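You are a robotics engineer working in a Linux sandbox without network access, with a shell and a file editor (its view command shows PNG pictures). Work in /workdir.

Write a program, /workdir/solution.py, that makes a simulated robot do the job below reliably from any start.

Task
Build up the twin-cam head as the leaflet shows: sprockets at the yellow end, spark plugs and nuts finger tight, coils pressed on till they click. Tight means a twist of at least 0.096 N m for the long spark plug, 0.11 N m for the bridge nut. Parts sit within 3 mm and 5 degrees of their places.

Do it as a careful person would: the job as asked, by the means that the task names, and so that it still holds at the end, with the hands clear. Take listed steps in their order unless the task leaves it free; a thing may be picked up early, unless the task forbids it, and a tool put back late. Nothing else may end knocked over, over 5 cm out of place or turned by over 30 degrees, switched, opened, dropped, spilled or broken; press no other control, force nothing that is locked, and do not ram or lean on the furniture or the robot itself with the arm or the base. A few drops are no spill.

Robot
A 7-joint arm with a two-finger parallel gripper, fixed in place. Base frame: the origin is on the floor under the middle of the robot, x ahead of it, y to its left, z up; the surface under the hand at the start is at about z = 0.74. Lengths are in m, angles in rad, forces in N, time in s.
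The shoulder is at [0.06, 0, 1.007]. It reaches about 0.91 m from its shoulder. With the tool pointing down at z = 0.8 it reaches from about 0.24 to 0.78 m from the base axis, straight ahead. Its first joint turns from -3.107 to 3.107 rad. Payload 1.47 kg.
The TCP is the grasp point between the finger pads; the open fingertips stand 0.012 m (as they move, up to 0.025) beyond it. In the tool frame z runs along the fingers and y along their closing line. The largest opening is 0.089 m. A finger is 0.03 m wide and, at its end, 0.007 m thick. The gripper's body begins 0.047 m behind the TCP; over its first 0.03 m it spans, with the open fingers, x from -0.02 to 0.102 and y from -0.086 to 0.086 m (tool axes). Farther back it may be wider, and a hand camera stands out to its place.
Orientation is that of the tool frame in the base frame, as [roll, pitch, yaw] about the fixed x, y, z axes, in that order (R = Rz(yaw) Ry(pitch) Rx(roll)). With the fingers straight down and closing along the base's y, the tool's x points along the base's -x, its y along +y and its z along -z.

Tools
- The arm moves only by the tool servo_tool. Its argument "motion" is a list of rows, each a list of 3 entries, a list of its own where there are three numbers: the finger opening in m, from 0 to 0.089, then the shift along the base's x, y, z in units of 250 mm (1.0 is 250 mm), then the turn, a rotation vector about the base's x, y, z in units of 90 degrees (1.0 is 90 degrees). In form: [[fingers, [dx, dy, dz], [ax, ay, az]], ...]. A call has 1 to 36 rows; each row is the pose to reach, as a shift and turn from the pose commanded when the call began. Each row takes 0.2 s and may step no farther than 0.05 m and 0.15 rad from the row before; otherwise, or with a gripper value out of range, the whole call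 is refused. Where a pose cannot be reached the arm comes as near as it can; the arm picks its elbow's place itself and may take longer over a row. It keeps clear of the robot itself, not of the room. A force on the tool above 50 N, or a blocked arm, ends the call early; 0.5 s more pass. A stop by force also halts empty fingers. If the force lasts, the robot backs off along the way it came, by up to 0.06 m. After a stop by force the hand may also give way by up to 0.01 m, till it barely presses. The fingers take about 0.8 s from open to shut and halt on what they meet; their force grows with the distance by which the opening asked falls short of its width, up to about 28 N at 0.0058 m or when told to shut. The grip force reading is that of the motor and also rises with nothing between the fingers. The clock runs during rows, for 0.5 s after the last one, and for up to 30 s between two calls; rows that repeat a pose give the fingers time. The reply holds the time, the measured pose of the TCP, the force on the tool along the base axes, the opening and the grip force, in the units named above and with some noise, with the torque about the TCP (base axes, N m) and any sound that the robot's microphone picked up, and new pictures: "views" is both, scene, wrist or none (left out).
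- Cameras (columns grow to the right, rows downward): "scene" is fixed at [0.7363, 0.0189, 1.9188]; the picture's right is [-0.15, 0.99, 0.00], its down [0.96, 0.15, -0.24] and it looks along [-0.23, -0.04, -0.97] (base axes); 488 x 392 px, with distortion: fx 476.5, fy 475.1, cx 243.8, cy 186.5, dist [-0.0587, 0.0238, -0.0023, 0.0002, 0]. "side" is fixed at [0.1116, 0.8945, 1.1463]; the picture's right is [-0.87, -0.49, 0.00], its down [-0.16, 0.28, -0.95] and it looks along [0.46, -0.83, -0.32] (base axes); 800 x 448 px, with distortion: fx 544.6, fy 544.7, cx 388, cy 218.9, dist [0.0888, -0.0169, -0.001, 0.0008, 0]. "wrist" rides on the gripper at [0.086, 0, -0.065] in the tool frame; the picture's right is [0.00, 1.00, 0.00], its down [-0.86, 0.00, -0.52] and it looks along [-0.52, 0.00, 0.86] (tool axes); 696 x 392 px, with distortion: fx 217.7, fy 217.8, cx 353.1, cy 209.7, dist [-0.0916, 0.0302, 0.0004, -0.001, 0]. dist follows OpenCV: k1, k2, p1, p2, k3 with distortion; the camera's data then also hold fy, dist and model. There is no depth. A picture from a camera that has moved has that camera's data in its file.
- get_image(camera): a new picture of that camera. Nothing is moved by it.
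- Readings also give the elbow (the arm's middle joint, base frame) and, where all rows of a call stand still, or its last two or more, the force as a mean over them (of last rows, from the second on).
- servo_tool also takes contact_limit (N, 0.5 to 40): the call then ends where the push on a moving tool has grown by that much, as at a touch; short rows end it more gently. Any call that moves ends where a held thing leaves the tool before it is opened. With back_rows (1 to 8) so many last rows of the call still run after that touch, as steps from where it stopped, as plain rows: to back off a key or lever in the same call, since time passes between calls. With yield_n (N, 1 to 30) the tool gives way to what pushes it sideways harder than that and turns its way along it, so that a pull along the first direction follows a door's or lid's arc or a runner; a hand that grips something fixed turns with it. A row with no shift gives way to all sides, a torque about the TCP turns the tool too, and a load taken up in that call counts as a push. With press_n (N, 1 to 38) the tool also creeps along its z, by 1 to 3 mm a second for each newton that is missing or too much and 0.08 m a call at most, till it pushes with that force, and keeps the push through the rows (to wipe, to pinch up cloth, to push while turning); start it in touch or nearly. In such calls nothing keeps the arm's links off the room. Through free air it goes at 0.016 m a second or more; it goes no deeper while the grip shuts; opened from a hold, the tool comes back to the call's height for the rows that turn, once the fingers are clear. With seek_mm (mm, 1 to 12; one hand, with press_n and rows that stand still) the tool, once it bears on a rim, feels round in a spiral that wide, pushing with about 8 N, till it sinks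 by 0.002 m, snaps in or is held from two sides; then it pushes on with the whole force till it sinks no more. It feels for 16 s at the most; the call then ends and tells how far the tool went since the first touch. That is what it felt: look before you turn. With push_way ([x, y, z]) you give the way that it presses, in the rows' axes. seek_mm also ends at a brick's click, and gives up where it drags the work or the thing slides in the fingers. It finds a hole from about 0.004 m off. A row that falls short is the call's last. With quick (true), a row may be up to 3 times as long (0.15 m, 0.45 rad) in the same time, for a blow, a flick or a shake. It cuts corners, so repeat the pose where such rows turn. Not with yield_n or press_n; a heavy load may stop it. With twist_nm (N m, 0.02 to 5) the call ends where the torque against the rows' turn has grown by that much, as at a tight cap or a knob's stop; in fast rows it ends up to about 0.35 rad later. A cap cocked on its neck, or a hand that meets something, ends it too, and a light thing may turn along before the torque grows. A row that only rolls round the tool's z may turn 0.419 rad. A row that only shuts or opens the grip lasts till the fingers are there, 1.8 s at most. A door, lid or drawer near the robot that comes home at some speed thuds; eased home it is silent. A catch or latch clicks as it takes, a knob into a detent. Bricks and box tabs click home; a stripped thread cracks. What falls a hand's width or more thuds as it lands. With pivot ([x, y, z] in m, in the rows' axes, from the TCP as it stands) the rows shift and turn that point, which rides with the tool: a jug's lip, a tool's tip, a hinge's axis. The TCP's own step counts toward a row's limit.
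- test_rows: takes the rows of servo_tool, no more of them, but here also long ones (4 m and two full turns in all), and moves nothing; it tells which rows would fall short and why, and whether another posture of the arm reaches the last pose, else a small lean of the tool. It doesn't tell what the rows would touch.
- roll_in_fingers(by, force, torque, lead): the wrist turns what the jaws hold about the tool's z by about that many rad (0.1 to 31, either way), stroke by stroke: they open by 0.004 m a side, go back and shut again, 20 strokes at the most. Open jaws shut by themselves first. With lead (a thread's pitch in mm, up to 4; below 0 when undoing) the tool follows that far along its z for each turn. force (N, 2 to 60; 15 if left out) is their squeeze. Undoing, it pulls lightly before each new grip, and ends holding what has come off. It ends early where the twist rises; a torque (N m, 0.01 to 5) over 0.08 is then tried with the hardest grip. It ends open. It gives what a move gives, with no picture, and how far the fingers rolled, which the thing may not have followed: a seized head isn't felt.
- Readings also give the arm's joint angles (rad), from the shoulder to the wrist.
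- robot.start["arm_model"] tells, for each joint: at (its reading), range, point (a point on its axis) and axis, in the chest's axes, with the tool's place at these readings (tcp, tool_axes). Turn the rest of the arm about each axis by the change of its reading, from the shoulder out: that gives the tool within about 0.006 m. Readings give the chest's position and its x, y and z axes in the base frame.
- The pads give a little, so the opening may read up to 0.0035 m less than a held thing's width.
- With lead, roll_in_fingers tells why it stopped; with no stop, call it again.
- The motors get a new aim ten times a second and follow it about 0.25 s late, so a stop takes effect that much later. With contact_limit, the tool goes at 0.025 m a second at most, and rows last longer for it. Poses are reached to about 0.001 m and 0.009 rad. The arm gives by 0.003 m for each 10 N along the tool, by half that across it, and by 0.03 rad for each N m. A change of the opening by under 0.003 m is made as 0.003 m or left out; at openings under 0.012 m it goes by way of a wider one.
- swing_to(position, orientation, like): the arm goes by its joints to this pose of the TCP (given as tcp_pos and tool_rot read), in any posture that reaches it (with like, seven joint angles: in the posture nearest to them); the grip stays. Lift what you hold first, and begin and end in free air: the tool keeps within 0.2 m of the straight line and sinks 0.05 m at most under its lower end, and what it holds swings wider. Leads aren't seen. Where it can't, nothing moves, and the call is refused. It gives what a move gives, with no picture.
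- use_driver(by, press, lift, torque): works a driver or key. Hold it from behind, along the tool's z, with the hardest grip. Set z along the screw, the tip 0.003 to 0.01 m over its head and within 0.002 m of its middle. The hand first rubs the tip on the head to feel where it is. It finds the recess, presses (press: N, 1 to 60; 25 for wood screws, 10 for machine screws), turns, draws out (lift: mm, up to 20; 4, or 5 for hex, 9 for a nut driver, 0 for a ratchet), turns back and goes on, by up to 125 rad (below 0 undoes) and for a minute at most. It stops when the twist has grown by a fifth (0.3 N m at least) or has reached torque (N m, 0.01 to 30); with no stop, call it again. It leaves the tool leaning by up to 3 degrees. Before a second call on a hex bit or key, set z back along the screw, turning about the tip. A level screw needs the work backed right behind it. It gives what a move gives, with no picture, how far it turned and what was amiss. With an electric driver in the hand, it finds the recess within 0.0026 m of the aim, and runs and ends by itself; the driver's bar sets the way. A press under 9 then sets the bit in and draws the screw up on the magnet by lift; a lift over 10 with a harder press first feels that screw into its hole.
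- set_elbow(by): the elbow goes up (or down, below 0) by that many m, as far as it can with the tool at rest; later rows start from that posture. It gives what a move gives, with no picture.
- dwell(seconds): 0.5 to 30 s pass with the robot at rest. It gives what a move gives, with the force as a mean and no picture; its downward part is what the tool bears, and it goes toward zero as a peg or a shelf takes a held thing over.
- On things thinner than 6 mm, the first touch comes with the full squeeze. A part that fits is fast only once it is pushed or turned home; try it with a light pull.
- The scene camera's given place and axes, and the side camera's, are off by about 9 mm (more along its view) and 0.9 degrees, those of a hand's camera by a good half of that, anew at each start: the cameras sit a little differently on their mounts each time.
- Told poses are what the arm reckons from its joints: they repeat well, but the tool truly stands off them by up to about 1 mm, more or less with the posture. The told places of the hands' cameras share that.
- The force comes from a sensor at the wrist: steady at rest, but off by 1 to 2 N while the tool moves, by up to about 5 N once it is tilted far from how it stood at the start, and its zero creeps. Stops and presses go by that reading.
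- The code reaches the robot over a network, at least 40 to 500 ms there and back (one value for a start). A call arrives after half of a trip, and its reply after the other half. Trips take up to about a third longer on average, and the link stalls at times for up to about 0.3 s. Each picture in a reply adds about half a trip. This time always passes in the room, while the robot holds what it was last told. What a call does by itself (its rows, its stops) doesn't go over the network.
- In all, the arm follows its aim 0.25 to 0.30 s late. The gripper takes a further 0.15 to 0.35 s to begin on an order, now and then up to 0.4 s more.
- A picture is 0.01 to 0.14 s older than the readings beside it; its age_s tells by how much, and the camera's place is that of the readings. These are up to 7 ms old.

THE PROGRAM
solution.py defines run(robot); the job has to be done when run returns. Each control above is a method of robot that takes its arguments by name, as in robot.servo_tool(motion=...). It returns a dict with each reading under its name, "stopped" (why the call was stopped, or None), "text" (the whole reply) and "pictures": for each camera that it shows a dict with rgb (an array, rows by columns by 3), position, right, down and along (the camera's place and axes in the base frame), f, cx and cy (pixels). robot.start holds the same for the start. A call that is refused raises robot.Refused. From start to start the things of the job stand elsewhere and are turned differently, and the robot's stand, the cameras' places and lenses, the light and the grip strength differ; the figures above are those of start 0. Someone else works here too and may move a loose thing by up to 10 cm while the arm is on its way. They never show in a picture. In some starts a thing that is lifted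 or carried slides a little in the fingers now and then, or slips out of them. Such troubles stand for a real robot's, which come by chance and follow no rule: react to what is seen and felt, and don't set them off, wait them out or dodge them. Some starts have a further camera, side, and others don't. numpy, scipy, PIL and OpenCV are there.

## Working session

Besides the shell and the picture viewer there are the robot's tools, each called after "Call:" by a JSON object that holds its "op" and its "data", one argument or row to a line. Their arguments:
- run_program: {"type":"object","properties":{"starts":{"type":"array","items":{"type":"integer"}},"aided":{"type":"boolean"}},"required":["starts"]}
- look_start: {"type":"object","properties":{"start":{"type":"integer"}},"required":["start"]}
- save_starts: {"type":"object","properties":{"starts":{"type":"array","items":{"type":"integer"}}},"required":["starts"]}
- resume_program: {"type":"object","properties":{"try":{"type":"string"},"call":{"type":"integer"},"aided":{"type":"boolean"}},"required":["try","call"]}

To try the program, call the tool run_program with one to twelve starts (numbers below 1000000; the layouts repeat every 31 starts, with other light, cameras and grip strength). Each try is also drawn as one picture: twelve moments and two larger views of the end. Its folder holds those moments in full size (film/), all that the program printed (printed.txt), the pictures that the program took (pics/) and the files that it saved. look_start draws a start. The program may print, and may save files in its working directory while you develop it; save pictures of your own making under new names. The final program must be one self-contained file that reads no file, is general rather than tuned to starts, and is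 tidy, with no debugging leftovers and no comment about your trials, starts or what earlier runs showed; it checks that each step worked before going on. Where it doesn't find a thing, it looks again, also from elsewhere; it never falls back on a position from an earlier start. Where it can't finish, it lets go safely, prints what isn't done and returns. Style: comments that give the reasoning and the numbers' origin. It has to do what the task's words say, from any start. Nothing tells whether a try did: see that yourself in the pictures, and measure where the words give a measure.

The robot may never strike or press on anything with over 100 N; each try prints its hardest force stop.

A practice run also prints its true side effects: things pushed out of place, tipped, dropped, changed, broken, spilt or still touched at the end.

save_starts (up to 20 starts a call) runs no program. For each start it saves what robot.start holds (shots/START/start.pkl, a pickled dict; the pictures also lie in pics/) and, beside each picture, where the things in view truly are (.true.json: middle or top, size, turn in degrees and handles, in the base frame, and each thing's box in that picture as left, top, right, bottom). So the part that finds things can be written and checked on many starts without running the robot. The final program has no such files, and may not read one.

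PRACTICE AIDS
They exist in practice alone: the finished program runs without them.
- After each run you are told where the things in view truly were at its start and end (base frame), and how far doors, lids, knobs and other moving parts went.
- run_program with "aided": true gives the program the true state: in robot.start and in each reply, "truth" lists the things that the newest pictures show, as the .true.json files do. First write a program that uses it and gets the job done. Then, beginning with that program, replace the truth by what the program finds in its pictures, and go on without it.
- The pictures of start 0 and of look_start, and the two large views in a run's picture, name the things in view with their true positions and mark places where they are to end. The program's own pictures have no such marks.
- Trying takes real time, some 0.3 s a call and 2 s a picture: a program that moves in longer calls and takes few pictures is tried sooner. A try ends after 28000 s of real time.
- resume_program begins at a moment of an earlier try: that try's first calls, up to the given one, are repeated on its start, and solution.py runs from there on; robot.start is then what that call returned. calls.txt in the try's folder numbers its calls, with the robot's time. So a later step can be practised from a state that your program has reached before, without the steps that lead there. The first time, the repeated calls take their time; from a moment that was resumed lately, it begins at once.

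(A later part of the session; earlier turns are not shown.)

```bash
cd /workdir && cat src/b_models.py
```

```text
# ---------------------------------------------------------------- models of the things

COLOURS = ("light", "blue", "yellow", "rosy", "green", "wood", "brass", "red", "grey", "dark")


def edge(points, tangents, normals, colour, rising, radius=0.0):
    """Rows of point, tangent, normal, limb radius, colour and whether that rises (1) or falls (-1) along the normal.

    With 0, any change of that colour or of brightness will do."""
    rows = np.zeros((len(points), 12))
    rows[:, :3], rows[:, 3:6], rows[:, 6:9] = points * MM, tangents, normals
    rows[:, 9:] = radius * MM, COLOURS.index(colour), rising
    return rows


def ring(centre, radius, colour, rising, count=24, flare=0):
    """A level circle; flare tips its normals up or down, for the rim of an end face that may be seen from the side."""
    t = np.arange(count) * 2 * np.pi / count
    out = np.c_[np.cos(t), np.sin(t), 0 * t]
    return edge(centre + radius * out, np.cross(Z, out), out + flare * Z, colour, rising)


def hoop(centre, axis, radius, toward, colour, rising, angles):
    """Points round a cylinder, where one material follows another along its axis."""
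    t = np.array(angles)[:, None] * DEG
    out = np.cos(t) * toward + np.sin(t) * np.cross(axis, toward)
    return edge(centre + radius * out, np.cross(axis, out), axis, colour, rising)


def line(a, b, normal, colour, rising, count):
    return edge(np.linspace(a, b, count), unit(np.subtract(b, a)), normal, colour, rising)


def rectangle(x, y, z, colour, rising, count):
    """The four sides of a level face, short of its corners."""
    return np.vstack([line((x[0] + 2, at, z), (x[1] - 2, at, z), out, colour, rising, count) for at, out in zip(y, (-Y, Y))]
                     + [line((at, y[0] + 2, z), (at, y[1] - 2, z), out, colour, rising, count) for at, out in zip(x, (-X, X))])


def limbs(a, b, radius, colour, rising, count):
    """The two outlines of a cylinder; where they lie on it depends on the view."""
    return np.vstack([edge(np.linspace(a, b, count), unit(np.subtract(b, a)), 0, colour, rising, r)
                      for r in (radius, -radius)])


def patch(x, y):
    axes = [np.linspace(*span, int(abs(span[1] - span[0]) / 1.5) + 2) for span in (x, y)]
    return np.stack(np.meshgrid(*axes), -1).reshape(-1, 2) * MM


def disc(outer, inner=0, x=0, y=0):
    points = patch((-outer, outer), (-outer, outer))
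    r = norm(points, axis=1) / MM
    return points[(r >= inner) & (r <= outer)] + (x * MM, y * MM)


def border(x, y, start=3, width=6):
    """A band round a rectangle."""
    points = patch(np.add(x, (-start - width, start + width)), np.add(y, (-start - width, start + width)))
    outside = np.abs(points / MM - (np.mean(x), np.mean(y))) - (np.ptp(x) / 2, np.ptp(y) / 2)
    return points[outside.max(1) >= start]


@dataclass(eq=False)
class Kind:
    """How a part looks while it lies one way up, or, with stances, after a fall.

    pattern: (colour, mm over its support, weight, patches) as seen from above; a good match scores near 1.
    rest, stance: the origin's height over the support, and the orientation at yaw 0.
    turns: yaws (degrees) that look different from each other.
    loose: how far the pose may be from a match, as x, y, z (mm) and roll, pitch, yaw (degrees) in level axes.
    stances: the orientations in which it can come to rest."""
    name: str
    solids: list
    pattern: list
    rest: float = 0
    stance: np.ndarray = field(default_factory=pose)
    turns: int = 360
    edges: np.ndarray = None
    loose: tuple = (5, 5, 0.4, 0, 0, 0)
    least: float = 0.45
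    count: int = 1
    part: "Kind" = None
    stances: tuple = ()

    def __post_init__(self):
        self.part = self.part or self

    @cached_property
    def hull(self):
        return skin(self.solids, 0.006)


ON_ITS_SIDE, UPSIDE_DOWN = turn(Y, np.pi / 2), turn(X, np.pi)


def both(*values):
    return [s * v for v in values for s in (-1, 1)]


# The head's frame lies in the middle of its deck: x toward the yellow end, y toward the exhaust side.
DECK = 80
BORES = list(product(both(22, 58), both(45)))
WELLS = [(x, 0) for x in both(40)]
STUDS = list(product(both(92), both(68.5)))
DRAINS = list(product(both(73.5), both(19)))
HEAD = Kind(
    "head", rest=DECK, turns=180, loose=(5, 5, 0.4, 0, 0, 3), least=0.5,
    solids=[box((-103, 103), (-83, 83), (-DECK, 0))] + placed(shift(z=-40), [shaft(17, (-124, -100))])
    + [box((s * 83, s * 101), (-80, 80), (0, 27)) for s in (-1, 1)]
    + [box((-101, 101), (s * 73, s * 81), (0, 3)) for s in (-1, 1)]
    + [post(4, (27, 60), *at) for at in STUDS] + [post(14, (0, 4), *at) for at in WELLS],
    pattern=[("grey", DECK, 0.6, [patch((-98, 98), (-76, 76))]),
             ("grey", DECK, -0.3, [border((-103, 103), (-83, 83), 8)]),
             ("light", DECK, 0.8, [disc(20, 16, *at) for at in BORES] + [disc(13, 9, *at) for at in WELLS]),
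             ("light", DECK, -0.8, [disc(13.5, 9, *at) for at in BORES] + [disc(6, 0, *at) for at in WELLS] * 4)],
    edges=np.vstack([ring((*at, 0), 14.4, "light", 1) for at in BORES]
                    + [ring((*at, 0), 4.5, "light", 1, 12) for at in DRAINS]
                    + [ring((*at, 4), 7.15, "light", 1, 16) for at in WELLS]))

TAPPET = Kind(
    "tappet", rest=13, turns=0, count=8, solids=[post(14, (-13, 13))],
    pattern=[("grey", 26, 1.1, [disc(12)]), ("grey", 26, -1.6, [disc(22, 17)])],
    edges=np.vstack([ring((0, 0, 13), 13.9, "grey", -1, 32), ring((0, 0, 13), 11.7, "light", 1, 32)]))

NUT = Kind(
    "nut", rest=6, turns=0, count=4, least=0.3, solids=[post(9, (-6, -5)), post(7.2, (-5, 6))],
    pattern=[("brass", 6, 1.2, [disc(7)]), ("brass", 6, -2.0, [disc(19, 13)])],
    edges=np.vstack([ring((0, 0, 6), 4, "yellow", 1), ring((0, 0, -5.2), 9, "yellow", -1)]))

PLUG = Kind(
    "spark plug", rest=48, turns=0, count=2, least=0.3, loose=(5, 5, 0.4, 0.7, 0.7, 0),
    solids=[post(7, (-41, -24)), post(9.4, (-24, -3)), post(5.5, (-3, 33)), post(3, (33, 41))],
    pattern=[(colour, h, weight, [points]) for h in (50, 62, 74) for colour, weight, points in
             (("grey", 0.3, disc(4)), ("grey", -0.35, disc(18, 12)), ("blue", 0.15, disc(4)), ("blue", -0.15, disc(18, 12)))],
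    edges=np.vstack([limbs((0, 0, 1), (0, 0, 31), 5.5, "blue", -1, 16), limbs((0, 0, 35), (0, 0, 40), 3, "blue", 0, 4),
                     ring((0, 0, 41), 3, "blue", 0, 12)]))

BRIDGE = Kind(
    "bridge", rest=11, turns=180, count=2, loose=(5, 5, 0.4, 0, 0, 3),
    solids=[box((-80, 80), (-9, 9), (-11, 11)), box((-50, 50), (-3, 3), (11, 14))],
    pattern=[("grey", 22, 0.9, [patch((-78, 78), (-6, 6))]), ("grey", 22, -0.8, [patch((-80, 80), (s * 14, s * 19)) for s in (-1, 1)]),
             ("grey", 22, -0.2, [patch((s * 84, s * 90), (-7, 7)) for s in (-1, 1)]),
             ("light", 22, 0.25, [patch((s * 52, s * 61), (-5, 5)) for s in (-1, 1)]),
             ("light", 22, -0.25, [disc(3, 0, x) for x in both(68.5)])],
    edges=np.vstack([ring((x, 0, 11), 4.5, "light", 1) for x in both(68.5)]
                    + [line((-76, 9 * s, 11), (76, 9 * s, 11), s * Y, "grey", -1, 20) for s in (-1, 1)]
                    + [line((80 * s, -6, 11), (80 * s, 6, 11), s * X, "grey", -1, 5) for s in (-1, 1)]))

# A camshaft's frame lies between the middle lobes, x toward the sprocket, the lobes' noses level.
SPROCKET = 35.5             # radius
LOBES = both(22, 58)
NECKS = [(-78, -67), (-49, -31), (-13, 13), (31, 49), (67, 76)]
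LOBE_CIRCLES = [(x, y * np.sign(x), radius) for x in LOBES for y, radius in ((0, 15), (15.7, 6.3))]


def lobe_rims(x):
    """The rims of a lobe's two faces: base circle, nose, and the flanks, which touch both at 56 degrees from the nose."""
    angles = np.r_[np.linspace(-56, 56, 5), [56] * 5, np.linspace(56, 304, 12), [304] * 5] * DEG
    nose = np.r_[[1] * 5, np.linspace(1, 0, 7)[1:-1], [0] * 12, np.linspace(0, 1, 7)[1:-1]][:, None]
    out = np.sign(x) * np.c_[0 * angles, np.cos(angles), np.sin(angles)]
    points = x * X + (15 - 8.7 * nose) * out + 15.7 * nose * np.sign(x) * Y
    return np.vstack([edge(points + 6.1 * s * X, np.cross(X, out), out + s * X, "light", 0) for s in (-1, 1)])


def camshaft(name, has_phaser):
    solids = [shaft(9.2, (-105, 112)), shaft(12, (-105, -80)), shaft(16, (78, 106)), shaft(SPROCKET, (112, 118)),
              shaft(27, (118, 135)) if has_phaser else shaft(6, (118, 124)), shaft(6, (118, 141 if has_phaser else 124))]
    solids += [placed(shift(x, y), [shaft(radius, (-6.1, 6.1))])[0] for x, y, radius in LOBE_CIRCLES]
    solids += [placed(shift(x, 7.8 * np.sign(x)), [shaft(10.6, (-6.1, 6.1))])[0] for x in LOBES]
    pattern = [("grey", 42, 0.55, [patch((-100, 105), (-6, 6))]), ("grey", 38, -0.5, [patch((-100, 75), (s * 24, s * 29)) for s in (-1, 1)]),
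               ("light", 50, 0.45, [patch((x - 5, x + 5), (-7, 7)) for x in LOBES + both(92)]),
               ("light", 46, -0.45, [patch((a + 2, b - 2), (-6, 6)) for a, b in NECKS]),
               ("dark", 42, 0.3, [patch((112, 118), (-30, 30))]),
               ("brass", 50, 0.15 if has_phaser else -0.3, [patch((122, 134), (-20, 20))])]
    edges = [limbs((a, 0, 0), (b, 0, 0), 9.2, "light", 1, (b - a) // 3) for a, b in NECKS]
    edges += [hoop((x + 6.1 * s, 0, 0), s * X, 14.9, Z, "light", -1, range(-24, 25, 12)) for x in LOBES for s in (-1, 1)]
    return Kind(name, solids, pattern, rest=36, edges=np.vstack(edges), loose=(5, 5, 10, 0, 6, 3))


CAMSHAFTS = INLET, EXHAUST = camshaft("inlet camshaft", True), camshaft("exhaust camshaft", False)

# A coil's frame lies at its middle, z toward its head, x toward the connector.
ROUND = range(0, 360, 15)
COIL = Kind(
    "coil", rest=16, count=2, loose=(6, 6, 8, 0, 10, 3), stance=ON_ITS_SIDE @ turn(Z, np.pi),
    solids=[post(10.75, (-47, -2)), post(11.2, (-2, 25)), box((-16, 16), (-13, 13), (26, 46)),
            box((-13, 13), (-16, 16), (26, 46)), box((16, 27), (-8, 8), (29, 43))],
    pattern=[("red", 16, 0.75, [patch((-44, -5), (-7, 7))]), ("red", 16, -0.6, [border((-47, -2), (-11, 11))]),
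             ("grey", 18, 0.3, [patch((1, 44), (-8, 8))]), ("wood", 18, -0.2, [patch((1, 44), (-8, 8))])],
    edges=np.vstack([limbs((0, 0, -45), (0, 0, -5), 10.75, "rosy", -1, 16), limbs((0, 0, 1), (0, 0, 22), 11.2, "light", 1, 7),
                     hoop((0, 0, -2), Z, 11, X, "rosy", -1, ROUND), hoop((0, 0, -47), -Z, 10.5, X, "rosy", -1, ROUND)]))
STANDING_COIL = replace(
    COIL, rest=59, stance=pose(), turns=0, loose=(5, 5, 5, 2, 2, 0), least=0.5,
    edges=np.vstack([COIL.edges, rectangle((-12, 12), (-12, 12), 47, "light", 0, 8), rectangle((16, 27), (-8, 8), 43, "light", 0, 5)]),
    pattern=[("grey", 104, 0.5, [disc(13)]), ("grey", 104, -0.4, [disc(36, 29)]), ("red", 24, 1.0, [disc(9)]),
             ("red", 24, -1.0, [disc(40, 30)])])

LYING_PLUG = replace(
    PLUG, rest=8, stance=ON_ITS_SIDE, turns=360, least=0.45,
    pattern=[("grey", 10, 0.8, [patch((-38, 34), (-3.5, 3.5))]), ("grey", 10, -0.8, [patch((-40, 40), (s * 13, s * 18)) for s in (-1, 1)]),
             ("light", 10, 0.3, [patch((0, 28), (-3, 3))]), ("light", 10, -0.3, [patch((-39, -26), (-4, 4))])])
LOOKS = {INLET: [INLET], EXHAUST: [EXHAUST], BRIDGE: [BRIDGE], COIL: [COIL, STANDING_COIL], PLUG: [PLUG, LYING_PLUG],
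         TAPPET: [TAPPET], NUT: [NUT]}


def fallen(part, stances, yaws, edges):
    """After a fall a thing may lie any way up and on any background, so all its edges count."""
    return replace(part, edges=np.vstack(edges), loose=(6, 6, 6, 10 * (part is not COIL), 10, 10),
                   stances=tuple(turn(Z, yaw * DEG) @ stance for stance in stances
                                 for yaw in (yaws if abs(stance[2, 2]) < 0.5 or part.turns else (0,))))


FACES = [turn(X, k * np.pi / 2) for k in range(4)]
FALLEN = {kind.part: kind for kind in [
    fallen(TAPPET, [pose(), ON_ITS_SIDE], range(0, 180, 30),
           [ring((0, 0, 13 * s), 13.9, "grey", 0, 32, s) for s in (-1, 1)] + [ring((0, 0, 13 * s), 11.9, "light", 1) for s in (-1, 1)]
           + [limbs((0, 0, -11), (0, 0, 11), 14, "grey", 0, 10)]),
    fallen(NUT, [pose(), UPSIDE_DOWN, ON_ITS_SIDE], range(0, 360, 30),
           [ring((0, 0, 6 * s), 4, "yellow", 1, 16) for s in (-1, 1)] + [limbs((0, 0, -3), (0, 0, 5), 6.9, "yellow", -1, 6),
            ring((0, 0, -5.5), 8.8, "yellow", -1, flare=-1), ring((0, 0, 6), 6.9, "yellow", -1, 16, 1)]),
    fallen(PLUG, [ON_ITS_SIDE], (0, 180),
           [limbs((0, 0, 0), (0, 0, 30), 5.5, "grey", 0, 12), limbs((0, 0, -39), (0, 0, -26), 7, "light", 1, 8),
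            limbs((0, 0, -23), (0, 0, -18), 9.4, "grey", 0, 3), limbs((0, 0, 35), (0, 0, 40), 3, "grey", 0, 3),
            hoop((0, 0, -41), -Z, 6.5, X, "light", 1, ROUND), hoop((0, 0, -24), Z, 7.5, X, "light", 1, ROUND)]),
    fallen(BRIDGE, FACES[:3], (0, 180),
           [ring((x, 0, z), 4.5, "light", 1) for x in both(68.5) for z in both(11)]
           + [line((-76, y, 11), (76, y, 11), (0, y, 11), "grey", 0, 20) for y in both(9)]
           + [line((a, y, -11), (b, y, -11), (0, y, -11), "grey", 0, (b - a) // 6) for y in both(9) for a, b in ((-78, -59), (-31, 31), (59, 78))]
           + [line((x, -6, -11), (x, 6, -11), X, "grey", 0, 4) for x in both(33, 57, 80)]
           + [line((x, -6, 11), (x, 6, 11), X, "grey", 0, 4) for x in both(80)]
           + [line((x, y, -8), (x, y, 8), X, "grey", 0, 4) for x in both(80) for y in both(9)]
           + [line((-48, y, 14), (48, y, 14), Y, "light", 0, 12) for y in both(3)]),
    fallen(COIL, [COIL.stance], (0, 180), [COIL.edges])]
    + [fallen(cam, [turn(X, roll * DEG) for roll in range(0, 360, 45)], (0, 180),
              [limbs((a, 0, 0), (b, 0, 0), 9.2, "light", 1, (b - a) // 5) for a, b in NECKS]
              + [limbs((x - 5, y, 0), (x + 5, y, 0), radius, "grey", 0, 5) for x, y, radius in LOBE_CIRCLES]
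              + [lobe_rims(x) for x in LOBES])
       for cam in CAMSHAFTS]}

# What merely stands in the way.
TRAY = Kind("tray", [box((-121, 121), (-61, 61), (0, 16))], turns=180,
            pattern=[("wood", 14, 1, [patch((-118, 118), (-58, 58))]), ("wood", 14, -0.8, [border((-120, 120), (-60, 60))])])
CRADLE = Kind("cradle", [box((-105, 105), (-85, 85), (0, 10))] + [box((s * 83, s * 102), (-72, 72), (0, 43)) for s in (-1, 1)],
              turns=180, least=0.35,
              pattern=[("green", 10, -1, [patch((-102, 102), (-82, 82))]), ("wood", 10, -0.8, [border((-105, 105), (-85, 85))]),
                       ("wood", 10, 0.6, [patch((-102, 102), (-82, 82))]),
                       ("wood", 43, 0.4, [patch((s * 85, s * 100), (-68, 68)) for s in (-1, 1)])])
RACK = Kind("rack", [box((-126, 0), (-29, 29), (0, 24)), box((0, 126), (-29, 29), (0, 12))] + [post(5, (12, 42), x) for x in (31, 95)],
            pattern=[("wood", 24, 0.5, [patch((-124, -2), (-26, 26))]), ("wood", 12, 0.5, [patch((2, 124), (-26, 26))]),
                     ("wood", 18, -0.8, [border((-126, 126), (-29, 29), 5)])]
            + [("grey", h, 0.15, [disc(4, 0, x) for x in (-96, -36)]) for h in (50, 62, 74)])      # the plugs in it
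# An A3 sheet on a stand that leans back by 25 degrees; its frame lies in the middle of its lower edge, x behind it.
# Its foot is drawn out over the mat that it hides, or its drawings would be taken for things that lie there.
LEAFLET = Kind("leaflet", placed(turn(Y, 25 * DEG), [box((-3, 6), (-213, 213), (0, 305))]) + [box((0, 400), (-213, 213), (0, 8))],
               pattern=[("grey", h, weight / 3, [patch(np.add(x, 0.466 * h), y) for y in ys]) for h in (10, 60, 120)
                        for weight, x, ys in ((1, (2, 8), [(-205, 205)]), (-0.6, (0, 8), [(-235, -215), (215, 235)]))]
               + [("grey", 4, -0.6, [patch((-14, -4), (-205, 205))])])


@dataclass(eq=False)
class Seat:
    """A place on the head. turns are the yaws that the thing may go on at; entry is how far (mm) it sinks
    from the first touch it can make; release is by how many mm the fingers open to leave it."""
    part: Kind
    pose: np.ndarray
    turns: tuple
    entry: float
    release: float


# In the leaflet's order. Heights over the deck follow from the sizes: the plug as it stands on its thread,
# the nut on the stud's tip, the coil as it hangs loose on the plug.
PLUG_SLIDE = 32             # mm of plain ceramic along which a plug may slide in the fingers, unseen
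SEATS = ([Seat(PLUG, shift(*at, 33), ROUND, 38 + PLUG_SLIDE, 8) for at in WELLS]
         + [Seat(TAPPET, shift(*at, -1), ROUND, 14, 7) for at in BORES]
         + [Seat(INLET, shift(0, -45, 27), (0,), 14, 8), Seat(EXHAUST, shift(0, 45, 27), (0,), 14, 8)]
         + [Seat(BRIDGE, shift(x, 0, 38.5) @ turn(Z, np.pi / 2), (0, 180), 33, 6) for x in both(92)]
         + [Seat(NUT, shift(*at, 63.2), ROUND, 3, 8) for at in STUDS]
         + [Seat(COIL, shift(*at, 74.5) @ turn(Z, -np.pi / 2), ROUND, 42, 12) for at in WELLS])
PITCH = 1.25                # mm, of both threads
# The twist to stop at (N m: half as much again as is asked, to allow for the sensor), and the thread's length in turns.
THREADS = {PLUG: (0.15, 4), NUT: (0.17, 6)}


@dataclass(eq=False)
class Thing:
    kind: Kind
    pose: np.ndarray
    seat: Seat = None           # once it is on the head
    share: float = 0.0          # of its edges that matched when it was last examined
    rolled: float = 0.0         # rad that it has been screwed down
    refusals: int = 0           # how often no way was found to take it
    is_squared: bool = False    # a coil that has been turned true on its plug
    has_clicked: bool = False
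    tried: list = field(default_factory=list)       # poses that it has been gripped or put down at

    @property
    def part(self):
        return self.kind.part

    @property
    def solids(self):
        return placed(self.pose, self.kind.solids)

    @property
    def axis(self):
        return self.pose[:3, 0 if self.part in (INLET, EXHAUST, BRIDGE) else 2]

    @property
    def stands(self):
        return abs(self.axis[2]) > 0.75

    @property
    def level(self):
        """Its frame, turned so that z points about up and, where it lies, x along it."""
        if self.part is BRIDGE:
            return max((self.pose @ R for R in FACES + [ON_ITS_SIDE, inv(ON_ITS_SIDE)]), key=lambda T: T[2, 2])
        if self.stands:
            return self.pose @ turn(X, np.pi * (self.axis[2] < 0))
        T, side = self.pose.copy(), unit(np.cross(Z, self.axis))
        T[:3, :3] = np.c_[self.axis, side, np.cross(self.axis, side)]
        return T
```

```bash
cd /workdir && cat src/g_job.py
```

```text
# ---------------------------------------------------------------- the job

class Builder(Planner):
    def __init__(self, arm):
        super().__init__(arm)
        self.held = self.grip = None        # the thing keeps the pose that it was taken from
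        self.lost = None                    # as it was last seen

    def choose(self, seat):
        """The thing to go for: one that lies on the head, else the nearest that can go straight to the seat."""
        if not self.loose(seat.part) and not self.search(seat.part):
            raise Missing(f"no {seat.part.name} is to be seen")
        things = sorted(self.loose(seat.part), key=lambda thing: apart(thing.pose, self.head.pose @ seat.pose))
        for suits in (self.is_over_head, lambda thing: self.mounting_grip(thing, seat),
                      lambda thing: any(self.picks(thing, grips_for(thing))), lambda thing: True):
            for thing in filter(suits, things):
                return thing
        return None

    def take(self, thing, grip, views):
        arm, opening = self.arm, (grip.width + grip.spare) * MM
        thing.tried.append(thing.pose @ grip.tool)
        self.travel(thing.pose @ grip.tool @ shift(z=-60), opening)
        view = arm.look()
        if self.matched(thing, thing, [view], 3)[0] > 0.3:
            thing.pose = self.matched(thing, thing, views + [view], 2)[1].pose
        elif len(thing.tried) == 1 and not thing.kind.stances:
            raise Trouble(f"the {thing.kind.name} has been moved")
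        tool = thing.pose @ grip.tool
        arm.move(tool @ shift(z=-45), speed=0.1)
        if arm.feel(tool):
            if apply(inv(arm.tool), tool[:3, 3])[2] > 0.0015:
                raise Trouble(f"the fingers touched something beside the {thing.kind.name}")
            grip = replace(grip, tool=grip.tool @ shift(z=-2))      # they only brushed what it lies on
            tool = thing.pose @ grip.tool
        arm.settle(tool)
        arm.shut()
        gap = arm.gap / MM
        if abs(gap - grip.width) > grip.slack:
            arm.open(opening)
            raise Gone(thing) if gap < 4 else Trouble(f"the fingers shut to {gap:.0f} mm on the {thing.kind.name}")
        self.things.remove(thing)
        self.hold(thing, grip)
        # What has slid while it was drawn out may still stick in its rack, and would drag that along.
        self.check_grip(arm.move(*climb(tool, tool[2, 3] + 0.014 + self.depth_in_holder(tool)), speed=0.15, look=True))
        if thing.part is PLUG and arm.gap / MM < gap - 1:
            raise Trouble("the spark plug has slid down to its terminal")

    def depth_in_holder(self, tool):
        """In a rack or cradle the held thing lies below their tops."""
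        return np.clip(self.sunk(apply(tool, self.carried), self.relief()), 0, 0.045)

    def hold(self, thing, grip):
        self.held, self.grip = thing, grip
        slides = (0, PLUG_SLIDE) if thing.part is PLUG else (0,)
        self.carried = np.vstack([apply(inv(grip.tool) @ shift(z=-mm), thing.part.hull) for mm in slides])

    def let_go(self, by, T):
        thing = self.held
        thing.kind, thing.pose = FALLEN[thing.part], T
        self.things.append(thing)
        self.held = self.carried = None
        self.arm.open(min(self.arm.gap + by * MM, OPEN))
        return thing

    def put_down(self, goal):
        tool = goal @ self.grip.tool
        self.carry(raised(tool, 12 + self.depth_in_holder(tool) / MM))
        self.arm.feel(raised(tool, -4), force=4)
        self.let_go(self.grip.spare, goal)
        self.arm.back_off()

    def shove(self, thing):
        arm, path = self.arm, self.way_to_shove(thing)
        if path is None:
            thing.refusals += 1
            raise Trouble(f"there is no way to take the {thing.kind.name}")
        thing.tried.append(path[0])
        self.travel(path[0] @ shift(z=-60), 0.0)
        if not arm.feel(path[0]):
            arm.feel(path[-1], force=8)
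            thing.kind, thing.pose = FALLEN[thing.part], pose((arm.tool - path[0])[:3, 3]) @ thing.pose
        arm.move(arm.tool @ shift(z=-60), speed=0.08)
        arm.back_off()

    def check_grip(self, view):
        """Things may slide between the pads: downward, round the closing line, and a camshaft round its length.

        One picture tells that to about 2 mm and 3 degrees, unless the fingers hide too much; the rest is left to the touch."""
        tool, kind = self.arm.tool, FALLEN[self.held.part]
        if kind.part in (PLUG, TAPPET, NUT):
            return
        pads, T = tool @ shift(z=TIP - 8), tool @ inv(self.grip.tool)
        rolls = kind.part in CAMSHAFTS and self.grip.mounts
        guesses = [raised(T, -mm) for mm in range(-5, 31 if kind.part is COIL else 11, 5)]
        guesses += [pads @ turn(Y, angle * DEG) @ inv(pads) @ T for angle in both(6, 12)]
        guesses += [T @ turn(X, angle * DEG) for angle in both(25) * rolls]
        _, unmoved = fit(kind, T, [view], loose=(0.7, 0.5, 0.7, 0, 1, 0), axes=pads, start=2)
        found, share = max((fit(kind, guess, [view], loose=(3, 0.5, 3, 8 * rolls, 5, 0), axes=pads, start=5)
                            for guess in guesses), key=lambda result: result[1])
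        is_clearly_better = share > max(unmoved + (0.04 if rolls else 0.2), 0.55)
        if is_clearly_better and (apart(found, T) > 0.002 or norm(spin(found, T)) > 3 * DEG):
            self.hold(self.held, replace(self.grip, tool=inv(found) @ tool))

    def insert(self, seat):
        """Lowers the held thing onto its seat by touch; where it stops on a rim, the hand feels round for the way in."""
        arm, T = self.arm, self.way_onto(seat, self.grip)
        if T is None:
            raise Trouble("there is no room for the hand at the seat")
        self.check_grip(self.carry(raised(T @ self.grip.tool, seat.entry + 10)))
        goal = T @ self.grip.tool
        arm.move(raised(goal, seat.entry + 6), speed=0.08)
        arm.feel(raised(goal, seat.entry + 3), raised(goal, -6))
        if arm.tool[2, 3] - goal[2, 3] > min(2, seat.entry / 2) * MM:
            arm.stay(2, press_n=8, seek_mm=4, push_way=[0, 0, -1])
            arm.feel(raised(arm.tool, -6 - (arm.tool[2, 3] - goal[2, 3]) / MM))
        height = (arm.tool[2, 3] - goal[2, 3]) / MM
        if not -5 < height < max(2.5, seat.entry / 2):
            arm.move(raised(arm.tool, seat.entry + 12 - height), speed=0.08)
            raise Trouble(f"the {seat.part.name} stops {height:.0f} mm from its seat")
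        if seat.part is NUT:        # it sits loosely on the stud's tip till its thread has caught
            self.held.rolled = np.clip(2.6 - twist(arm.tool), 0.2, 2)
            arm.send(arm.rows_along([arm.tool @ turn(Z, self.held.rolled)], 0.1)[1:], arm.tool, press_n=3)
        felt = arm.tool @ inv(self.grip.tool)
        self.let_go(seat.release, pose((*felt[:2, 3], T[2, 3]), Z * heading(T))).seat = seat

    def bring(self, seat):
        """Puts a thing on the seat or, if it lies badly for that, turns it or lays it handier."""
        thing = self.choose(seat)
        if thing is None:           # the search found it in a seat
            return
        views = self.locate(thing)
        if thing.seat:
            return
        grip = self.mounting_grip(thing, seat)
        if grip:
            self.take(thing, grip, views)
            return self.insert(seat)
        grip, goal = self.moving_grip(thing, seat)
        if grip:
            self.take(thing, grip, views)
            thing.tried.append(goal)
            return self.put_down(goal)
        self.shove(thing)

    def free_sector(self, thing, centre, gap, offsets, needed):
        """The longest stroke round the centre that meets nothing: the hand's offset from it, and the twists at both ends.

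        Beside a sprocket the fingers' corners pass only if the nut sits off their middle. The lightest touch would
        turn the camshaft, so the margin is the widest that leaves the angle needed."""
        twists, solids = np.arange(-152, 153, 4) * DEG, self.obstacles(thing)
        rooms = np.array([[self.room(centre @ turn(Z, a - twist(centre)) @ shift(x=offset), gap, solids)[0] for a in twists]
                          for offset in offsets])
        for margin in np.arange(2, -1.1, -0.5) * MM:
            strokes = [(offset, low, high) for offset, clear in zip(offsets, rooms > margin)
                       for low, high in twists[np.flatnonzero(np.diff(np.r_[0, clear, 0])).reshape(-1, 2) - (0, 1)]
                       if high - low > needed * DEG]
            if strokes:
                return max(strokes, key=lambda s: s[2] - s[1] - abs(s[1] + s[2]) / 200 - abs(s[0]) / 15)
        raise Trouble("there is no room to turn the fingers")

    def screw(self, thing):
        """Runs a plug or nut down its thread in long strokes; the last 2 rad are rolled slowly, till the twist is reached."""
        arm, grip = self.arm, grips_for(Thing(thing.part, pose()))[0]
        torque, turns = THREADS[thing.part]
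        length, gap = 2 * np.pi * turns, grip.width + 6
        top = pose((*thing.pose[:2, 3], (self.head.pose @ thing.seat.pose @ grip.tool)[2, 3])) @ DOWN

        def at(angle, rolled, offset=0):
            return raised(top, -min(rolled, length) * PITCH / (2 * np.pi)) @ turn(Z, angle - twist(top)) @ shift(x=offset)

        # From flat to flat it is 60 degrees; after a shorter stroke the shutting pads turn a nut the rest of the way.
        sectors = [self.free_sector(thing, at(0, length), gap, *wish) for wish in (((0,), 46), ((0, 5, -5), 70))]
        start = at(np.mean(sectors[0][1:]), thing.rolled)
        if apart(arm.tool, start) > 0.005 or arm.tool[2, 2] > -0.995:
            arm.back_off()
            self.travel(raised(start, 50), (gap + 2) * MM)
            if arm.feel(start):
                raise Trouble(f"the fingers touched something beside the {thing.kind.name}")
        origin = arm.tool
        while thing.rolled < 1.7 * length:
            is_quick = thing.rolled < length - 2.7
            offset, low, high = sectors[int(is_quick)]
            now = twist(origin)
            first = low + (now - low) % (np.pi / 3)     # the pads meet a nut's flats again
            if high - first < 0.7:
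                first = low
            stroke = np.clip(high - first, 0.12, length - 2 - thing.rolled if is_quick else 9)
            back = [at(a, thing.rolled, offset) for a in np.linspace(now, first, int(abs(now - first) / 0.4) + 2)[1:]]
            poses, openings = [origin] + back + back[-1:], [gap * MM] * (len(back) + 2)
            if is_quick:
                ahead = [at(first + a, thing.rolled + a, offset) for a in np.linspace(0, stroke, int(stroke / 0.4) + 2)]
                stopped = arm.send(poses + ahead + ahead[-1:], origin, openings + [0] * (len(ahead) + 1), quick=True)
                # The thread now holds the hand, so what it misses its pose by is not sag, and must not be made up for.
                origin, thing.rolled = ahead[-1], thing.rolled + stroke
                # The arm gives by 0.15 mm for each N across it, so the push along the closing line tells how far it is off.
                top[:3, 3] += origin[:3, 1] * (origin[:3, 1] @ arm.reply["wrist_force"]) * 0.15 * MM / 2
            else:
                arm.send(poses, origin, openings, quick=True)
                stopped = arm.call("roll_in_fingers", by=float(stroke if stroke < 2.7 else 12), lead=PITCH, torque=torque)
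                origin, arm.opening = arm.tool, arm.gap
                thing.rolled += float(arm.reply.get("fingers rolled", 0))
                if stopped and "torque" in stopped:
                    thing.pose = raised(self.head.pose @ thing.seat.pose, -turns * PITCH)
                    return
            if arm.gap < 0.007:
                raise Gone(thing)
            if stopped and is_quick:
                raise Trouble(stopped)
        raise Trouble("the thread does not come tight")

    def line_up(self, coil):
        """Turns the coil on its plug, by the flats of its head, till the connector points the right way.

        Pictures tell its yaw only to 4 degrees, but it comes out of the pads true to 1, so it is turned at least once."""
        arm, goal = self.arm, self.head.pose @ coil.seat.pose
        for _ in range(4):
            views = [self.look_at(apply(goal, 0.03 * Z), goal[:3, :3] @ way, 0.17) for way in ((0.6, 0.5, 1), (0.6, -0.5, 1))]
            share, found = self.matched(Thing(STANDING_COIL, coil.pose), coil, views, 4)
            if share < 0.3:
                return self.confirm(coil)
            self.adopt(coil, found, views)
            off = wrapped(heading(coil.pose) - heading(goal))
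            if coil.is_squared and abs(off) < 6 * DEG:
                return
            # Pads that meet its corners would not turn it, so they have to meet its flats.
            tools = [goal @ turn(Z, off) @ grip.tool for grip in grips_for(coil) if grip.cost == 0]
            strokes = [(tool, tool @ turn(Z, np.clip(twist(tool) + off, -2.6, 2.6) - twist(tool))) for tool in tools]
            tool, end = min(strokes, key=lambda stroke: max(abs(twist(T)) for T in stroke))
            self.travel(raised(tool, 45), 0.046)
            if arm.feel(tool):
                raise Trouble("the fingers touched the coil's top")
            arm.open(0.0)
            arm.move(*arc(arm.tool, end))
            arm.settle(end)
            coil.pose, coil.is_squared = arm.tool @ inv(tool) @ goal @ turn(Z, off), True
            arm.open(0.046)
            arm.back_off()
        raise Trouble("the coil does not line up")

    def press_on(self, coil):
        """Presses the coil home with the shut fingertips, no harder than it takes: pads on its sides would slide."""
        arm = self.arm
        top = pose(apply(self.head.pose @ coil.seat.pose, (47 + TIP) * MM * Z), Z * bearing(coil.pose)) @ DOWN
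        self.travel(raised(top, 30), 0.0)
        arm.feel(raised(top, -6))
        arm.heard = ""
        for force in (15, 23, 31, 38):
            arm.stay(6, press_n=force)
            coil.has_clicked = "snap" in arm.heard or "click" in arm.heard
            if coil.has_clicked:
                return arm.back_off()
        raise Trouble("the coil does not click")

    def turn_by_sprocket(self, cam, angle):
        """Pinches the sprocket's top 6 mm and leans the hand round with it, within the 18 degrees between nut and bridge."""
        arm, axle = self.arm, self.head.pose @ cam.seat.pose
        pinch = min((shift(x=115, z=SPROCKET - 6 + TIP) @ turn(Z, a * DEG) @ DOWN for a in both(90)), key=lambda T: abs(twist(axle @ T)))
        leans = np.copysign(5 * DEG, cam.seat.pose[1, 3]) + np.linspace(-0.5, 0.5, 9) * np.clip(angle, -18 * DEG, 18 * DEG)
        path = [axle @ turn(X, lean) @ pinch for lean in leans]
        self.travel(path[0] @ shift(z=-30), 0.013)
        if not arm.feel(path[0]):
            arm.open(0.0)
            arm.move(*path[1:])
            arm.open(0.013)
        arm.back_off()

    def level_lobes(self, cam):
        """A camshaft turns freely. If its lobes' noses no longer lie level, which pictures tell to a degree, it is turned back."""
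        goal = self.head.pose @ cam.seat.pose
        guesses = [Thing(cam.kind, goal @ turn(X, a * DEG)) for a in [0] + both(12, 24, 36)]
        for _ in range(6):
            views = [self.look_at(apply(goal, 0.045 * end * X), goal[:3, :3] @ (0.8 * end, side, 1), 0.15)
                     for end, side in ((-1, -0.4), (-1, 0.4), (1, 0.4), (1, -0.4))]
            _, found = max((self.matched(guess, cam, views, 3, (2, 1, 1, 10, 0, 0)) for guess in guesses), key=lambda match: match[0])
            angle = spin(found.pose, goal) @ goal[:3, 0]
            if abs(angle) < 3.2 * DEG:
                return
            self.turn_by_sprocket(cam, angle)
        raise Trouble(f"the lobes of the {cam.kind.name} do not lie level")

    def confirm(self, thing):
        """Looks whether a thing that was let go on its seat sits there, the right way up."""
        seat = thing.seat
        views = [self.look_over()] + self.look_round(thing, (90,))
        share, found = self.matched(thing, thing, views, 4, (2, 2, 3, 0, 0, 1))
        if thing.part is TAPPET:
            found.pose = turned_to_shim(found.pose, views)
        if thing.part in CAMSHAFTS:
            found.pose = turned_to_sprocket(found.pose, views)
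        if share < 0.4 or not self.sits(found, seat):
            thing.seat = None
            self.examine(thing, views)
            if thing.seat is not seat:
                raise Trouble(f"the {thing.kind.name} does not sit")
        return views[0]

    def finish(self, thing):
        if thing.part in THREADS:
            self.screw(thing)
        self.arm.back_off()
        if thing.part is COIL:
            self.line_up(thing)
            if not thing.has_clicked:
                self.press_on(thing)
                self.line_up(thing)
        self.overview = self.look_over() if thing.part in (PLUG, NUT, COIL) else self.confirm(thing)

    def free_hand(self):
        """After trouble: a thing that is still held goes back to where it came from, and the hand draws clear."""
        arm = self.arm
        if self.held and arm.holding:
            return self.put_down(self.held.pose)
        if self.held:
            self.lost = Thing(FALLEN[self.held.part], arm.tool @ inv(self.grip.tool))
            self.held = self.carried = None
        if arm.opening == 0:
            arm.open(min(arm.gap + 0.008, OPEN))
        if not self.is_clear([arm.tool], 0.015):
            arm.back_off()

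    def fill(self, seat):
        """Tries till the seat is filled. What goes missing is looked for at once, as it may lie in the way."""
        went_well = True
        for _ in range(20):
            try:
                if not went_well:
                    self.free_hand()
                went_well = True
                if self.lost:
                    lost, self.lost = self.lost, None
                    self.search(lost.part, lost)
                if not self.on(seat):
                    self.bring(seat)
                if self.on(seat):
                    return self.finish(self.on(seat))
            except Trouble as trouble:
                print(f"{seat.part.name}: {trouble}")
                went_well = False
                if isinstance(trouble, Gone):
                    self.things.remove(trouble.thing)
                    self.lost = trouble.thing
        raise Trouble(f"giving up on the {seat.part.name}")

    def withdraw(self):
        """Lets go of whatever is held, no higher than on what is beneath it, and takes the hand up."""
        with suppress(Trouble):
            self.free_hand()
        with suppress(Trouble):
            if self.held and self.arm.holding:
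                self.arm.feel(raised(self.arm.tool, (self.table - self.arm.tool[2, 3]) / MM), force=4)
                self.let_go(10, self.arm.tool @ inv(self.grip.tool))
        with suppress(Trouble):
            self.arm.rise(self.table + 0.3)


def run(robot):
    builder = Builder(Arm(robot))
    undone = [seat.part.name for seat in SEATS] + ["levelling the cam lobes"]
    try:
        builder.survey()
        builder.overview = builder.look_over()
        for seat in SEATS:
            builder.fill(seat)
            undone.pop(0)
        for seat in SEATS:
            if seat.part in CAMSHAFTS:
                builder.level_lobes(builder.on(seat))
        undone.pop(0)
    except Exception as reason:         # whatever went wrong, the hand has to end safe
        print(reason)
    builder.withdraw()
    print("Not done: " + ", ".join(undone) if undone else "The head is built up.")
```

```bash
cd /workdir && cat src/c_vision.py
```

```text
# ---------------------------------------------------------------- pictures

def ramp(value, low, high):
    return np.clip((value - low) / (high - low), 0, 1)


class View:
    """A wrist picture, split into colour maps, with the pose of the tool that took it."""

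    def __init__(self, picture, tool, gap, eye):
        self.tool, self.gap, self.eye = tool, gap, eye
        self.rgb = picture["rgb"]
        self.size = np.array(self.rgb.shape[1::-1])
        self.told = pose(picture["position"])
        self.told[:3, :3] = Rotation.from_matrix(np.transpose([picture[k] for k in ("right", "down", "along")])).as_matrix()
        self.focal = np.array([picture["f"], picture.get("fy", picture["f"])])
        self.centre = np.array([picture["cx"], picture["cy"]])
        self.dist = picture.get("dist", [0] * 5)
        self.maps = eye.colour_maps(self.rgb)

    @property
    def camera(self):
        return nudged(self.told, self.eye.error)

    def project(self, points, camera=None):
        camera = self.camera if camera is None else camera
        q = (points - camera[:3, 3]) @ camera[:3, :3]
        depth = np.maximum(q[..., 2], 1e-3)
        x, y = np.clip(q[..., 0] / depth, -4, 4), np.clip(q[..., 1] / depth, -4, 4)
        k1, k2, p1, p2, k3 = self.dist
        r2 = x * x + y * y
        gain = 1 + r2 * (k1 + r2 * (k2 + r2 * k3))
        bent = [x * gain + 2 * p1 * x * y + p2 * (r2 + 2 * x * x), y * gain + p1 * (r2 + 2 * y * y) + 2 * p2 * x * y]
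        return np.stack(bent, -1) * self.focal + self.centre

    def colour(self, name, uv, how=cv2.INTER_LINEAR):
        return sample(self.maps[COLOURS.index(name)].astype(np.float32), uv, how)

    def unhidden(self, carried=None):
        """1 where neither the hand nor what it carries is in the way."""
        points = hand_points(round(self.gap / MM))[0]
        points = apply(self.tool, points if carried is None else np.vstack([points, carried]))
        depth = apply(inv(self.camera), points)[:, 2]
        radii = self.focal[0] * self.eye.doubt / np.maximum(depth, 0.02)
        mask = np.zeros(self.size[::-1], np.uint8)
        mask[3:-3, 3:-3] = 1
        for (u, v), radius in zip(self.project(points)[depth > 0.02], radii[depth > 0.02]):
            cv2.circle(mask, (int(u), int(v)), int(radius), 0, -1)
        return mask


def sample(image, uv, how=cv2.INTER_LINEAR):
    uv = np.asarray(uv, np.float32)
    return cv2.remap(image, uv[..., 0], uv[..., 1], how)


class Eye:
    """What is learnt about the wrist camera: how it sits on its mount, and its colour cast."""

    def __init__(self):
        self.error = np.zeros(6)
        self.doubt = 0.012          # m by which the fingers' outline is widened; smaller once calibrated
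        self.mat = np.array([84.0, 110.0, 105.0])

    def colour_maps(self, rgb):
        """Materials are told apart by log ratios to the green mat's colour, which cancels exposure and cast."""
        sharp = rgb.astype(np.float32) + 5
        soft = cv2.GaussianBlur(sharp, (0, 0), 0.7)
        r, g, b = np.moveaxis(soft[::3, ::3], -1, 0)
        on_mat = (r < 0.86 * g) & (b > 0.8 * g) & (b < 1.08 * g) & (g > 50)
        if on_mat.mean() > 0.05:
            self.mat = np.median(soft[::3, ::3][on_mat], axis=0)
        r, g, b = np.moveaxis(np.log(soft / self.mat.astype(np.float32)), -1, 0)
        redness, yellowness = r - g - 0.25, g - b + 0.085      # both are 0 on bare metal
        green, warm = ramp(-redness, 0.04, 0.2), ramp(yellowness, 0.08, 0.2)
        red, brass = ramp(redness - 0.4 * yellowness, 0.18, 0.5), ramp(yellowness, 0.38, 0.6)
        grey = (1 - green) * (1 - warm) * (1 - red)
        ruddy, light, blue = np.moveaxis(sharp / (2 * self.mat).astype(np.float32), -1, 0)
        wood, dark = warm * (1 - green) * (1 - brass) * (1 - red), ramp(-g, 0.2, 0.7) * (1 - green)
        maps = [light, blue, 0.8 * ruddy - blue, ruddy - 1.5 * light, green * (1 - brass), wood, brass * (1 - red), red, grey, dark]
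        return np.stack(maps).astype(np.float16)


class Plan:
    """Pictures laid flat onto level planes and averaged: only what lies at a plane's height stays sharp."""
    CELL = 0.002

    def __init__(self, views, table, low, high):
        self.views, self.table, self.low = views, table, np.array(low, float)
        self.shape = tuple(fft.next_fast_len(int(n), True) for n in (np.array(high) - low) / self.CELL)
        self.grid = self.low + np.moveaxis(np.indices(self.shape), 0, -1) * self.CELL
        self.masks = [view.unhidden() for view in views]
        self.layers = {}

    def cells(self, points):
        cells = np.rint((points[..., :2] - self.low) / self.CELL).astype(int)
        return tuple(np.moveaxis(np.clip(cells, 0, np.array(self.shape) - 1), -1, 0))

    def layer(self, colour, height):
        if (colour, height) not in self.layers:
            coarse = self.grid[::4, ::4]
            points = np.dstack([coarse, np.full(coarse.shape[:2], self.table + height * MM)])
            cells = np.moveaxis(np.indices(self.shape)[::-1], 0, -1) / 4
            total, weights = np.zeros(self.shape, np.float32), np.full(self.shape, 1e-4, np.float32)
            for view, mask in zip(self.views, self.masks):
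                rays = view.camera[:3, 3] - points
                # Steep views count most: in them tall things hide least.
                steep = np.maximum(rays[..., 2] / norm(rays, axis=-1), 0) ** 6
                fine = sample(np.dstack([view.project(points), steep]).astype(np.float32), cells)
                weight = fine[..., 2] * sample(mask, fine[..., :2], cv2.INTER_NEAREST)
                total += weight * view.colour(colour, fine[..., :2])
                weights += weight
            self.layers[colour, height] = total / weights
        return self.layers[colour, height]

    def score(self, kind, places, lift):
        """The pattern's score at places given as rows of x, y, yaw."""
        total = 0
        for colour, height, weight, patches in kind.pattern:
            points = np.vstack(patches)
            points = points[::1 + len(points) // 500] @ (1, 1j)
            at = (places[:, :1] + 1j * places[:, 1:2] + np.exp(1j * places[:, 2:]) * points - self.low @ (1, 1j)) / self.CELL
            total = total + weight * sample(self.layer(colour, height + lift), np.dstack([at.imag, at.real])).mean(1)
        return total

    def match(self, kind, allowed=True, lift=0, most=None):
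        """The best separate matches of a kind's pattern, as (score, pose)."""
        step = 8 * DEG
        best, best_yaw = np.full(self.shape, -9.0), np.zeros(self.shape)
        spectra = {(c, h): fft.rfft2(self.layer(c, h + lift)) for c, h, _, _ in kind.pattern}
        for yaw in np.arange(0, max(kind.turns, 1) * DEG, step):
            kernels = {key: np.zeros(self.shape, np.float32) for key in spectra}
            for colour, height, weight, patches in kind.pattern:
                at = -np.exp(1j * yaw) * (np.vstack(patches) @ (1, 1j)) / self.CELL
                cells = tuple(np.rint(v).astype(int) % n for v, n in zip((at.real, at.imag), self.shape))
                np.add.at(kernels[colour, height], cells, weight / len(at))
            score = fft.irfft2(sum(spectra[key] * fft.rfft2(kernels[key]) for key in spectra), self.shape)
            best_yaw[score > best] = yaw
            best = np.maximum(best, score)
        best = np.where(allowed, best, -9)
        found = []
        for _ in range(most or kind.count + 3):
            cell = np.unravel_index(best.argmax(), self.shape)
            if best[cell] < 0.6 * kind.least:
                break
            place = np.r_[self.grid[cell], best_yaw[cell]]
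            for scale in (1, 0.5, 0.25):
                places = place + scale * np.array(list(product(*[range(-2, 3)] * 3))) * (
                    self.CELL, self.CELL, step / 4 if kind.turns else 0)
                scores = self.score(kind, places, lift)
                place = places[scores.argmax()]
            T = pose((*place[:2], self.table + (kind.rest + lift) * MM), Z * place[2]) @ kind.stance
            best[self.under(placed(T, kind.solids), 0.006)] = -9
            best[norm(self.grid - self.grid[cell], axis=-1) < 0.012] = -9
            if scores.max() >= kind.least:
                found.append((scores.max(), T))
        return sorted(found, key=lambda match: -match[0])

    def under(self, solids, margin):
        """The cells beneath the solids."""
        covered = np.zeros(self.shape, np.uint8)
        for solid in solids:
            cells = (skin([solid], np.max(solid[1]) / 2)[:, :2] - self.low) / self.CELL
            cv2.fillConvexPoly(covered, cv2.convexHull(np.rint(cells[:, ::-1]).astype(np.int32)), 1)
        return cv2.distanceTransform(1 - covered, cv2.DIST_L2, 3) <= margin / self.CELL


def outline(kind, T, viewpoint):
    """The kind's edge points in its own frame, with limbs where they lie as seen from the viewpoint."""
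    points, tangents, normals, radius = np.split(kind.edges[:, :10].copy(), (3, 6, 9), axis=1)
    to_camera = apply(inv(T), viewpoint) - points
    to_camera -= tangents * np.sum(to_camera * tangents, 1, keepdims=True)
    sine = np.abs(radius) / norm(to_camera, axis=1, keepdims=True)
    side = np.sign(radius) * np.cross(tangents, unit(to_camera))
    rim = side * np.sqrt(1 - np.minimum(sine, 1) ** 2) + unit(to_camera) * sine
    return points + np.abs(radius) * rim, tangents, np.where(radius != 0, rim, normals)


def in_sight(view, mask, points, solids):
    """Which points are in the picture, with neither the mask nor a solid before them."""
    rays = points[:, None] + unit(view.camera[:3, 3] - points)[:, None] * np.r_[2:10:2, 10:90:5][:, None] * MM
    free = distance(rays.reshape(-1, 3), solids, 0.001).reshape(len(points), -1).min(1) > -0.0006
    return free & (sample(mask, view.project(points)[None], cv2.INTER_NEAREST)[0] > 0)


def find_edges(view, mask, kind, T, solids, reach):
    """Looks across each visible model edge, up to reach pixels, for the picture's edge.

    Returns the model points that found one, where they found it, the direction looked along, and how many looked."""
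    own, tangents, normals = outline(kind, T, view.camera[:3, 3])
    points = apply(T, own)
    uv = view.project(points)
    across = unit(view.project(apply(T, own + 1e-4 * tangents)) - uv)[:, ::-1] * (1, -1)
    lean = np.sum(across * (view.project(apply(T, own + 1e-4 * normals)) - uv), 1)
    across *= np.sign(lean)[:, None]
    seen = in_sight(view, mask, points, solids)
    offsets = np.arange(-reach - 1, reach + 1.01, 0.25)
    scans = uv[:, None] + offsets[:, None] * across[:, None]
    colours, rising = kind.edges[:, 10].astype(int), kind.edges[:, 11:]
    profiles = np.zeros((len(COLOURS), *scans.shape[:2]))
    for colour in {0, *colours}:
        profiles[colour] = view.colour(COLOURS[colour], scans, cv2.INTER_CUBIC)
    slopes = profiles[..., 6:] - profiles[..., :-6]
    slope = slopes[colours, np.arange(len(own))]
    # Noise passes twice as easily for an edge of either sign, so that has to be stronger.
    slope = np.where(rising == 0, np.maximum(np.abs(slope), np.abs(slopes[0])) - 0.02, slope * rising)
    left, middle, right, offsets = slope[:, :-2], slope[:, 1:-1], slope[:, 2:], offsets[4:-4]
    strength = np.where((middle >= left) & (middle >= right), middle, 0)
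    best = np.arange(len(own)), np.argmax(strength * np.exp(-(offsets / reach) ** 2), 1)
    offset = offsets[best[1]] + 0.125 * (left - right)[best] / ((left + right - 2 * middle)[best] - 1e-9)
    found = seen & (strength[best] > 0.03)
    return own[found], (uv + offset[:, None] * across)[found], across[found], seen.sum()


def softened(misses, scale):
    """Misses beyond the scale belong to some other edge, and count for less and less (Cauchy's loss)."""
    return np.sign(misses) * scale * np.sqrt(np.log1p((misses / scale) ** 2))


def fit(kind, T, views, loose=None, axes=None, obstacles=(), carried=None, start=6.0, calibrate=False):
    """Moves T, within what is loose, till the model's edges lie on the pictures' edges.

    Returns the pose and the share of the visible edge that matches to a pixel. loose counts along T's own axes
    or the given ones; start is how far (mm) the edges may be off at first. With calibrate, the camera's place
    on its mount is fitted too."""
    axes = T if axes is None else axes
    spread = np.array(kind.loose if loose is None else loose) * np.repeat([MM, DEG], 3)
    spread = np.r_[spread, np.repeat([0.008, 0.02], 3) * calibrate]
    free, eye = spread > 0, views[0].eye
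    first_error, masks = eye.error.copy(), [view.unhidden(carried) for view in views]

    def unpack(x):
        step = np.zeros(12)
        step[free] = x * spread[free]
        return nudged(axes, step[:6]) @ inv(axes) @ T, first_error + step[6:]

    def misses(x):
        moved, error = unpack(x)
        return np.concatenate([np.sum((view.project(apply(moved, own), nudged(view.told, error)) - uv) * across, 1)
                               for view, (own, uv, across, _) in zip(views, finds)])

    x = np.zeros(free.sum())
    for share in (1, 0.6, 0.35, 0.2, 0):
        now, eye.error = unpack(x)
        solids = placed(now, kind.solids) + list(obstacles)
        reaches = [np.clip(share * start * MM * view.focal[0] / apart(view.camera, now), 1.5, 14) for view in views]
        finds = [find_edges(view, mask, kind, now, solids, reach) for view, mask, reach in zip(views, masks, reaches)]
        x = least_squares(lambda x: np.r_[softened(misses(x), max(reaches) / 3), x], x, ftol=1e-4, xtol=1e-4).x
    now, eye.error = unpack(x)
    return now, np.sum(np.abs(misses(x)) < 1) / max(sum(find[3] for find in finds), 12)


def turned_to_connector(T, views):
    """A coil's pose, turned about its axis so that the grey connector and the black sides of its head match best."""
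    connector = skin([box((19, 27), (-8, 8), (31, 43))], 0.004)
    side = skin([box((16, 16), (-10, 10), (31, 43))], 0.004)
    sides = np.vstack([apply(turn(Z, k * np.pi / 2), side) for k in (1, 2, 3)])
    masks = [view.unhidden() for view in views]

    def score(T):
        total = 0
        for view, mask in zip(views, masks):
            for points, solids, sign in ((connector, COIL.solids[:-1], -1), (sides, COIL.solids, 1)):
                points = apply(T, points)
                uv = view.project(points)[None]
                black = ramp(-view.colour("light", uv), -0.42, -0.27)
                fits = view.colour("grey", uv) * (1 - black) if sign < 0 else black
                total += np.mean((fits - 0.5) * in_sight(view, mask, points, placed(T, solids)))
        return total

    return max((T @ turn(Z, angle * DEG) for angle in range(0, 360, 10)), key=score)


def turned_to_shim(T, views):
    """A tappet's pose with z toward its shim, which is evenly lit from some side; the hollow always shows floor and wall.

    Between the darkest and the brightest twentieth there is a fifth at most on a shim, and two fifths in a hollow."""
    def unevenness(T):
        face = apply(T @ shift(z=13), np.pad(disc(9.5), ((0, 0), (0, 1))))
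        levels = [np.percentile(view.colour("light", view.project(face)[None]), (5, 95))
                  for view in views if unit(view.camera[:3, 3] - T[:3, 3]) @ T[:3, 2] > 0.3]
        return min([(high - low) / (high + 0.1) for low, high in levels], default=0.33)

    return min(T, T @ UPSIDE_DOWN, key=unevenness)


def turned_to_sprocket(T, views):
    """A camshaft's pose with x toward the end that shows the dark sprocket and no mat: its lobes are the same both ways round."""
    def darkness(T):
        face = apply(T @ shift(x=115), np.pad(disc(33, 20), ((0, 0), (1, 0))))
        pixels = [view.project(face)[None] for view in views]
        return sum(np.mean((view.colour("dark", uv) - view.colour("green", uv) / 2) * sample(view.unhidden(), uv))
                   for view, uv in zip(views, pixels))

    return max(T, T @ turn(Z, np.pi), key=darkness)
```

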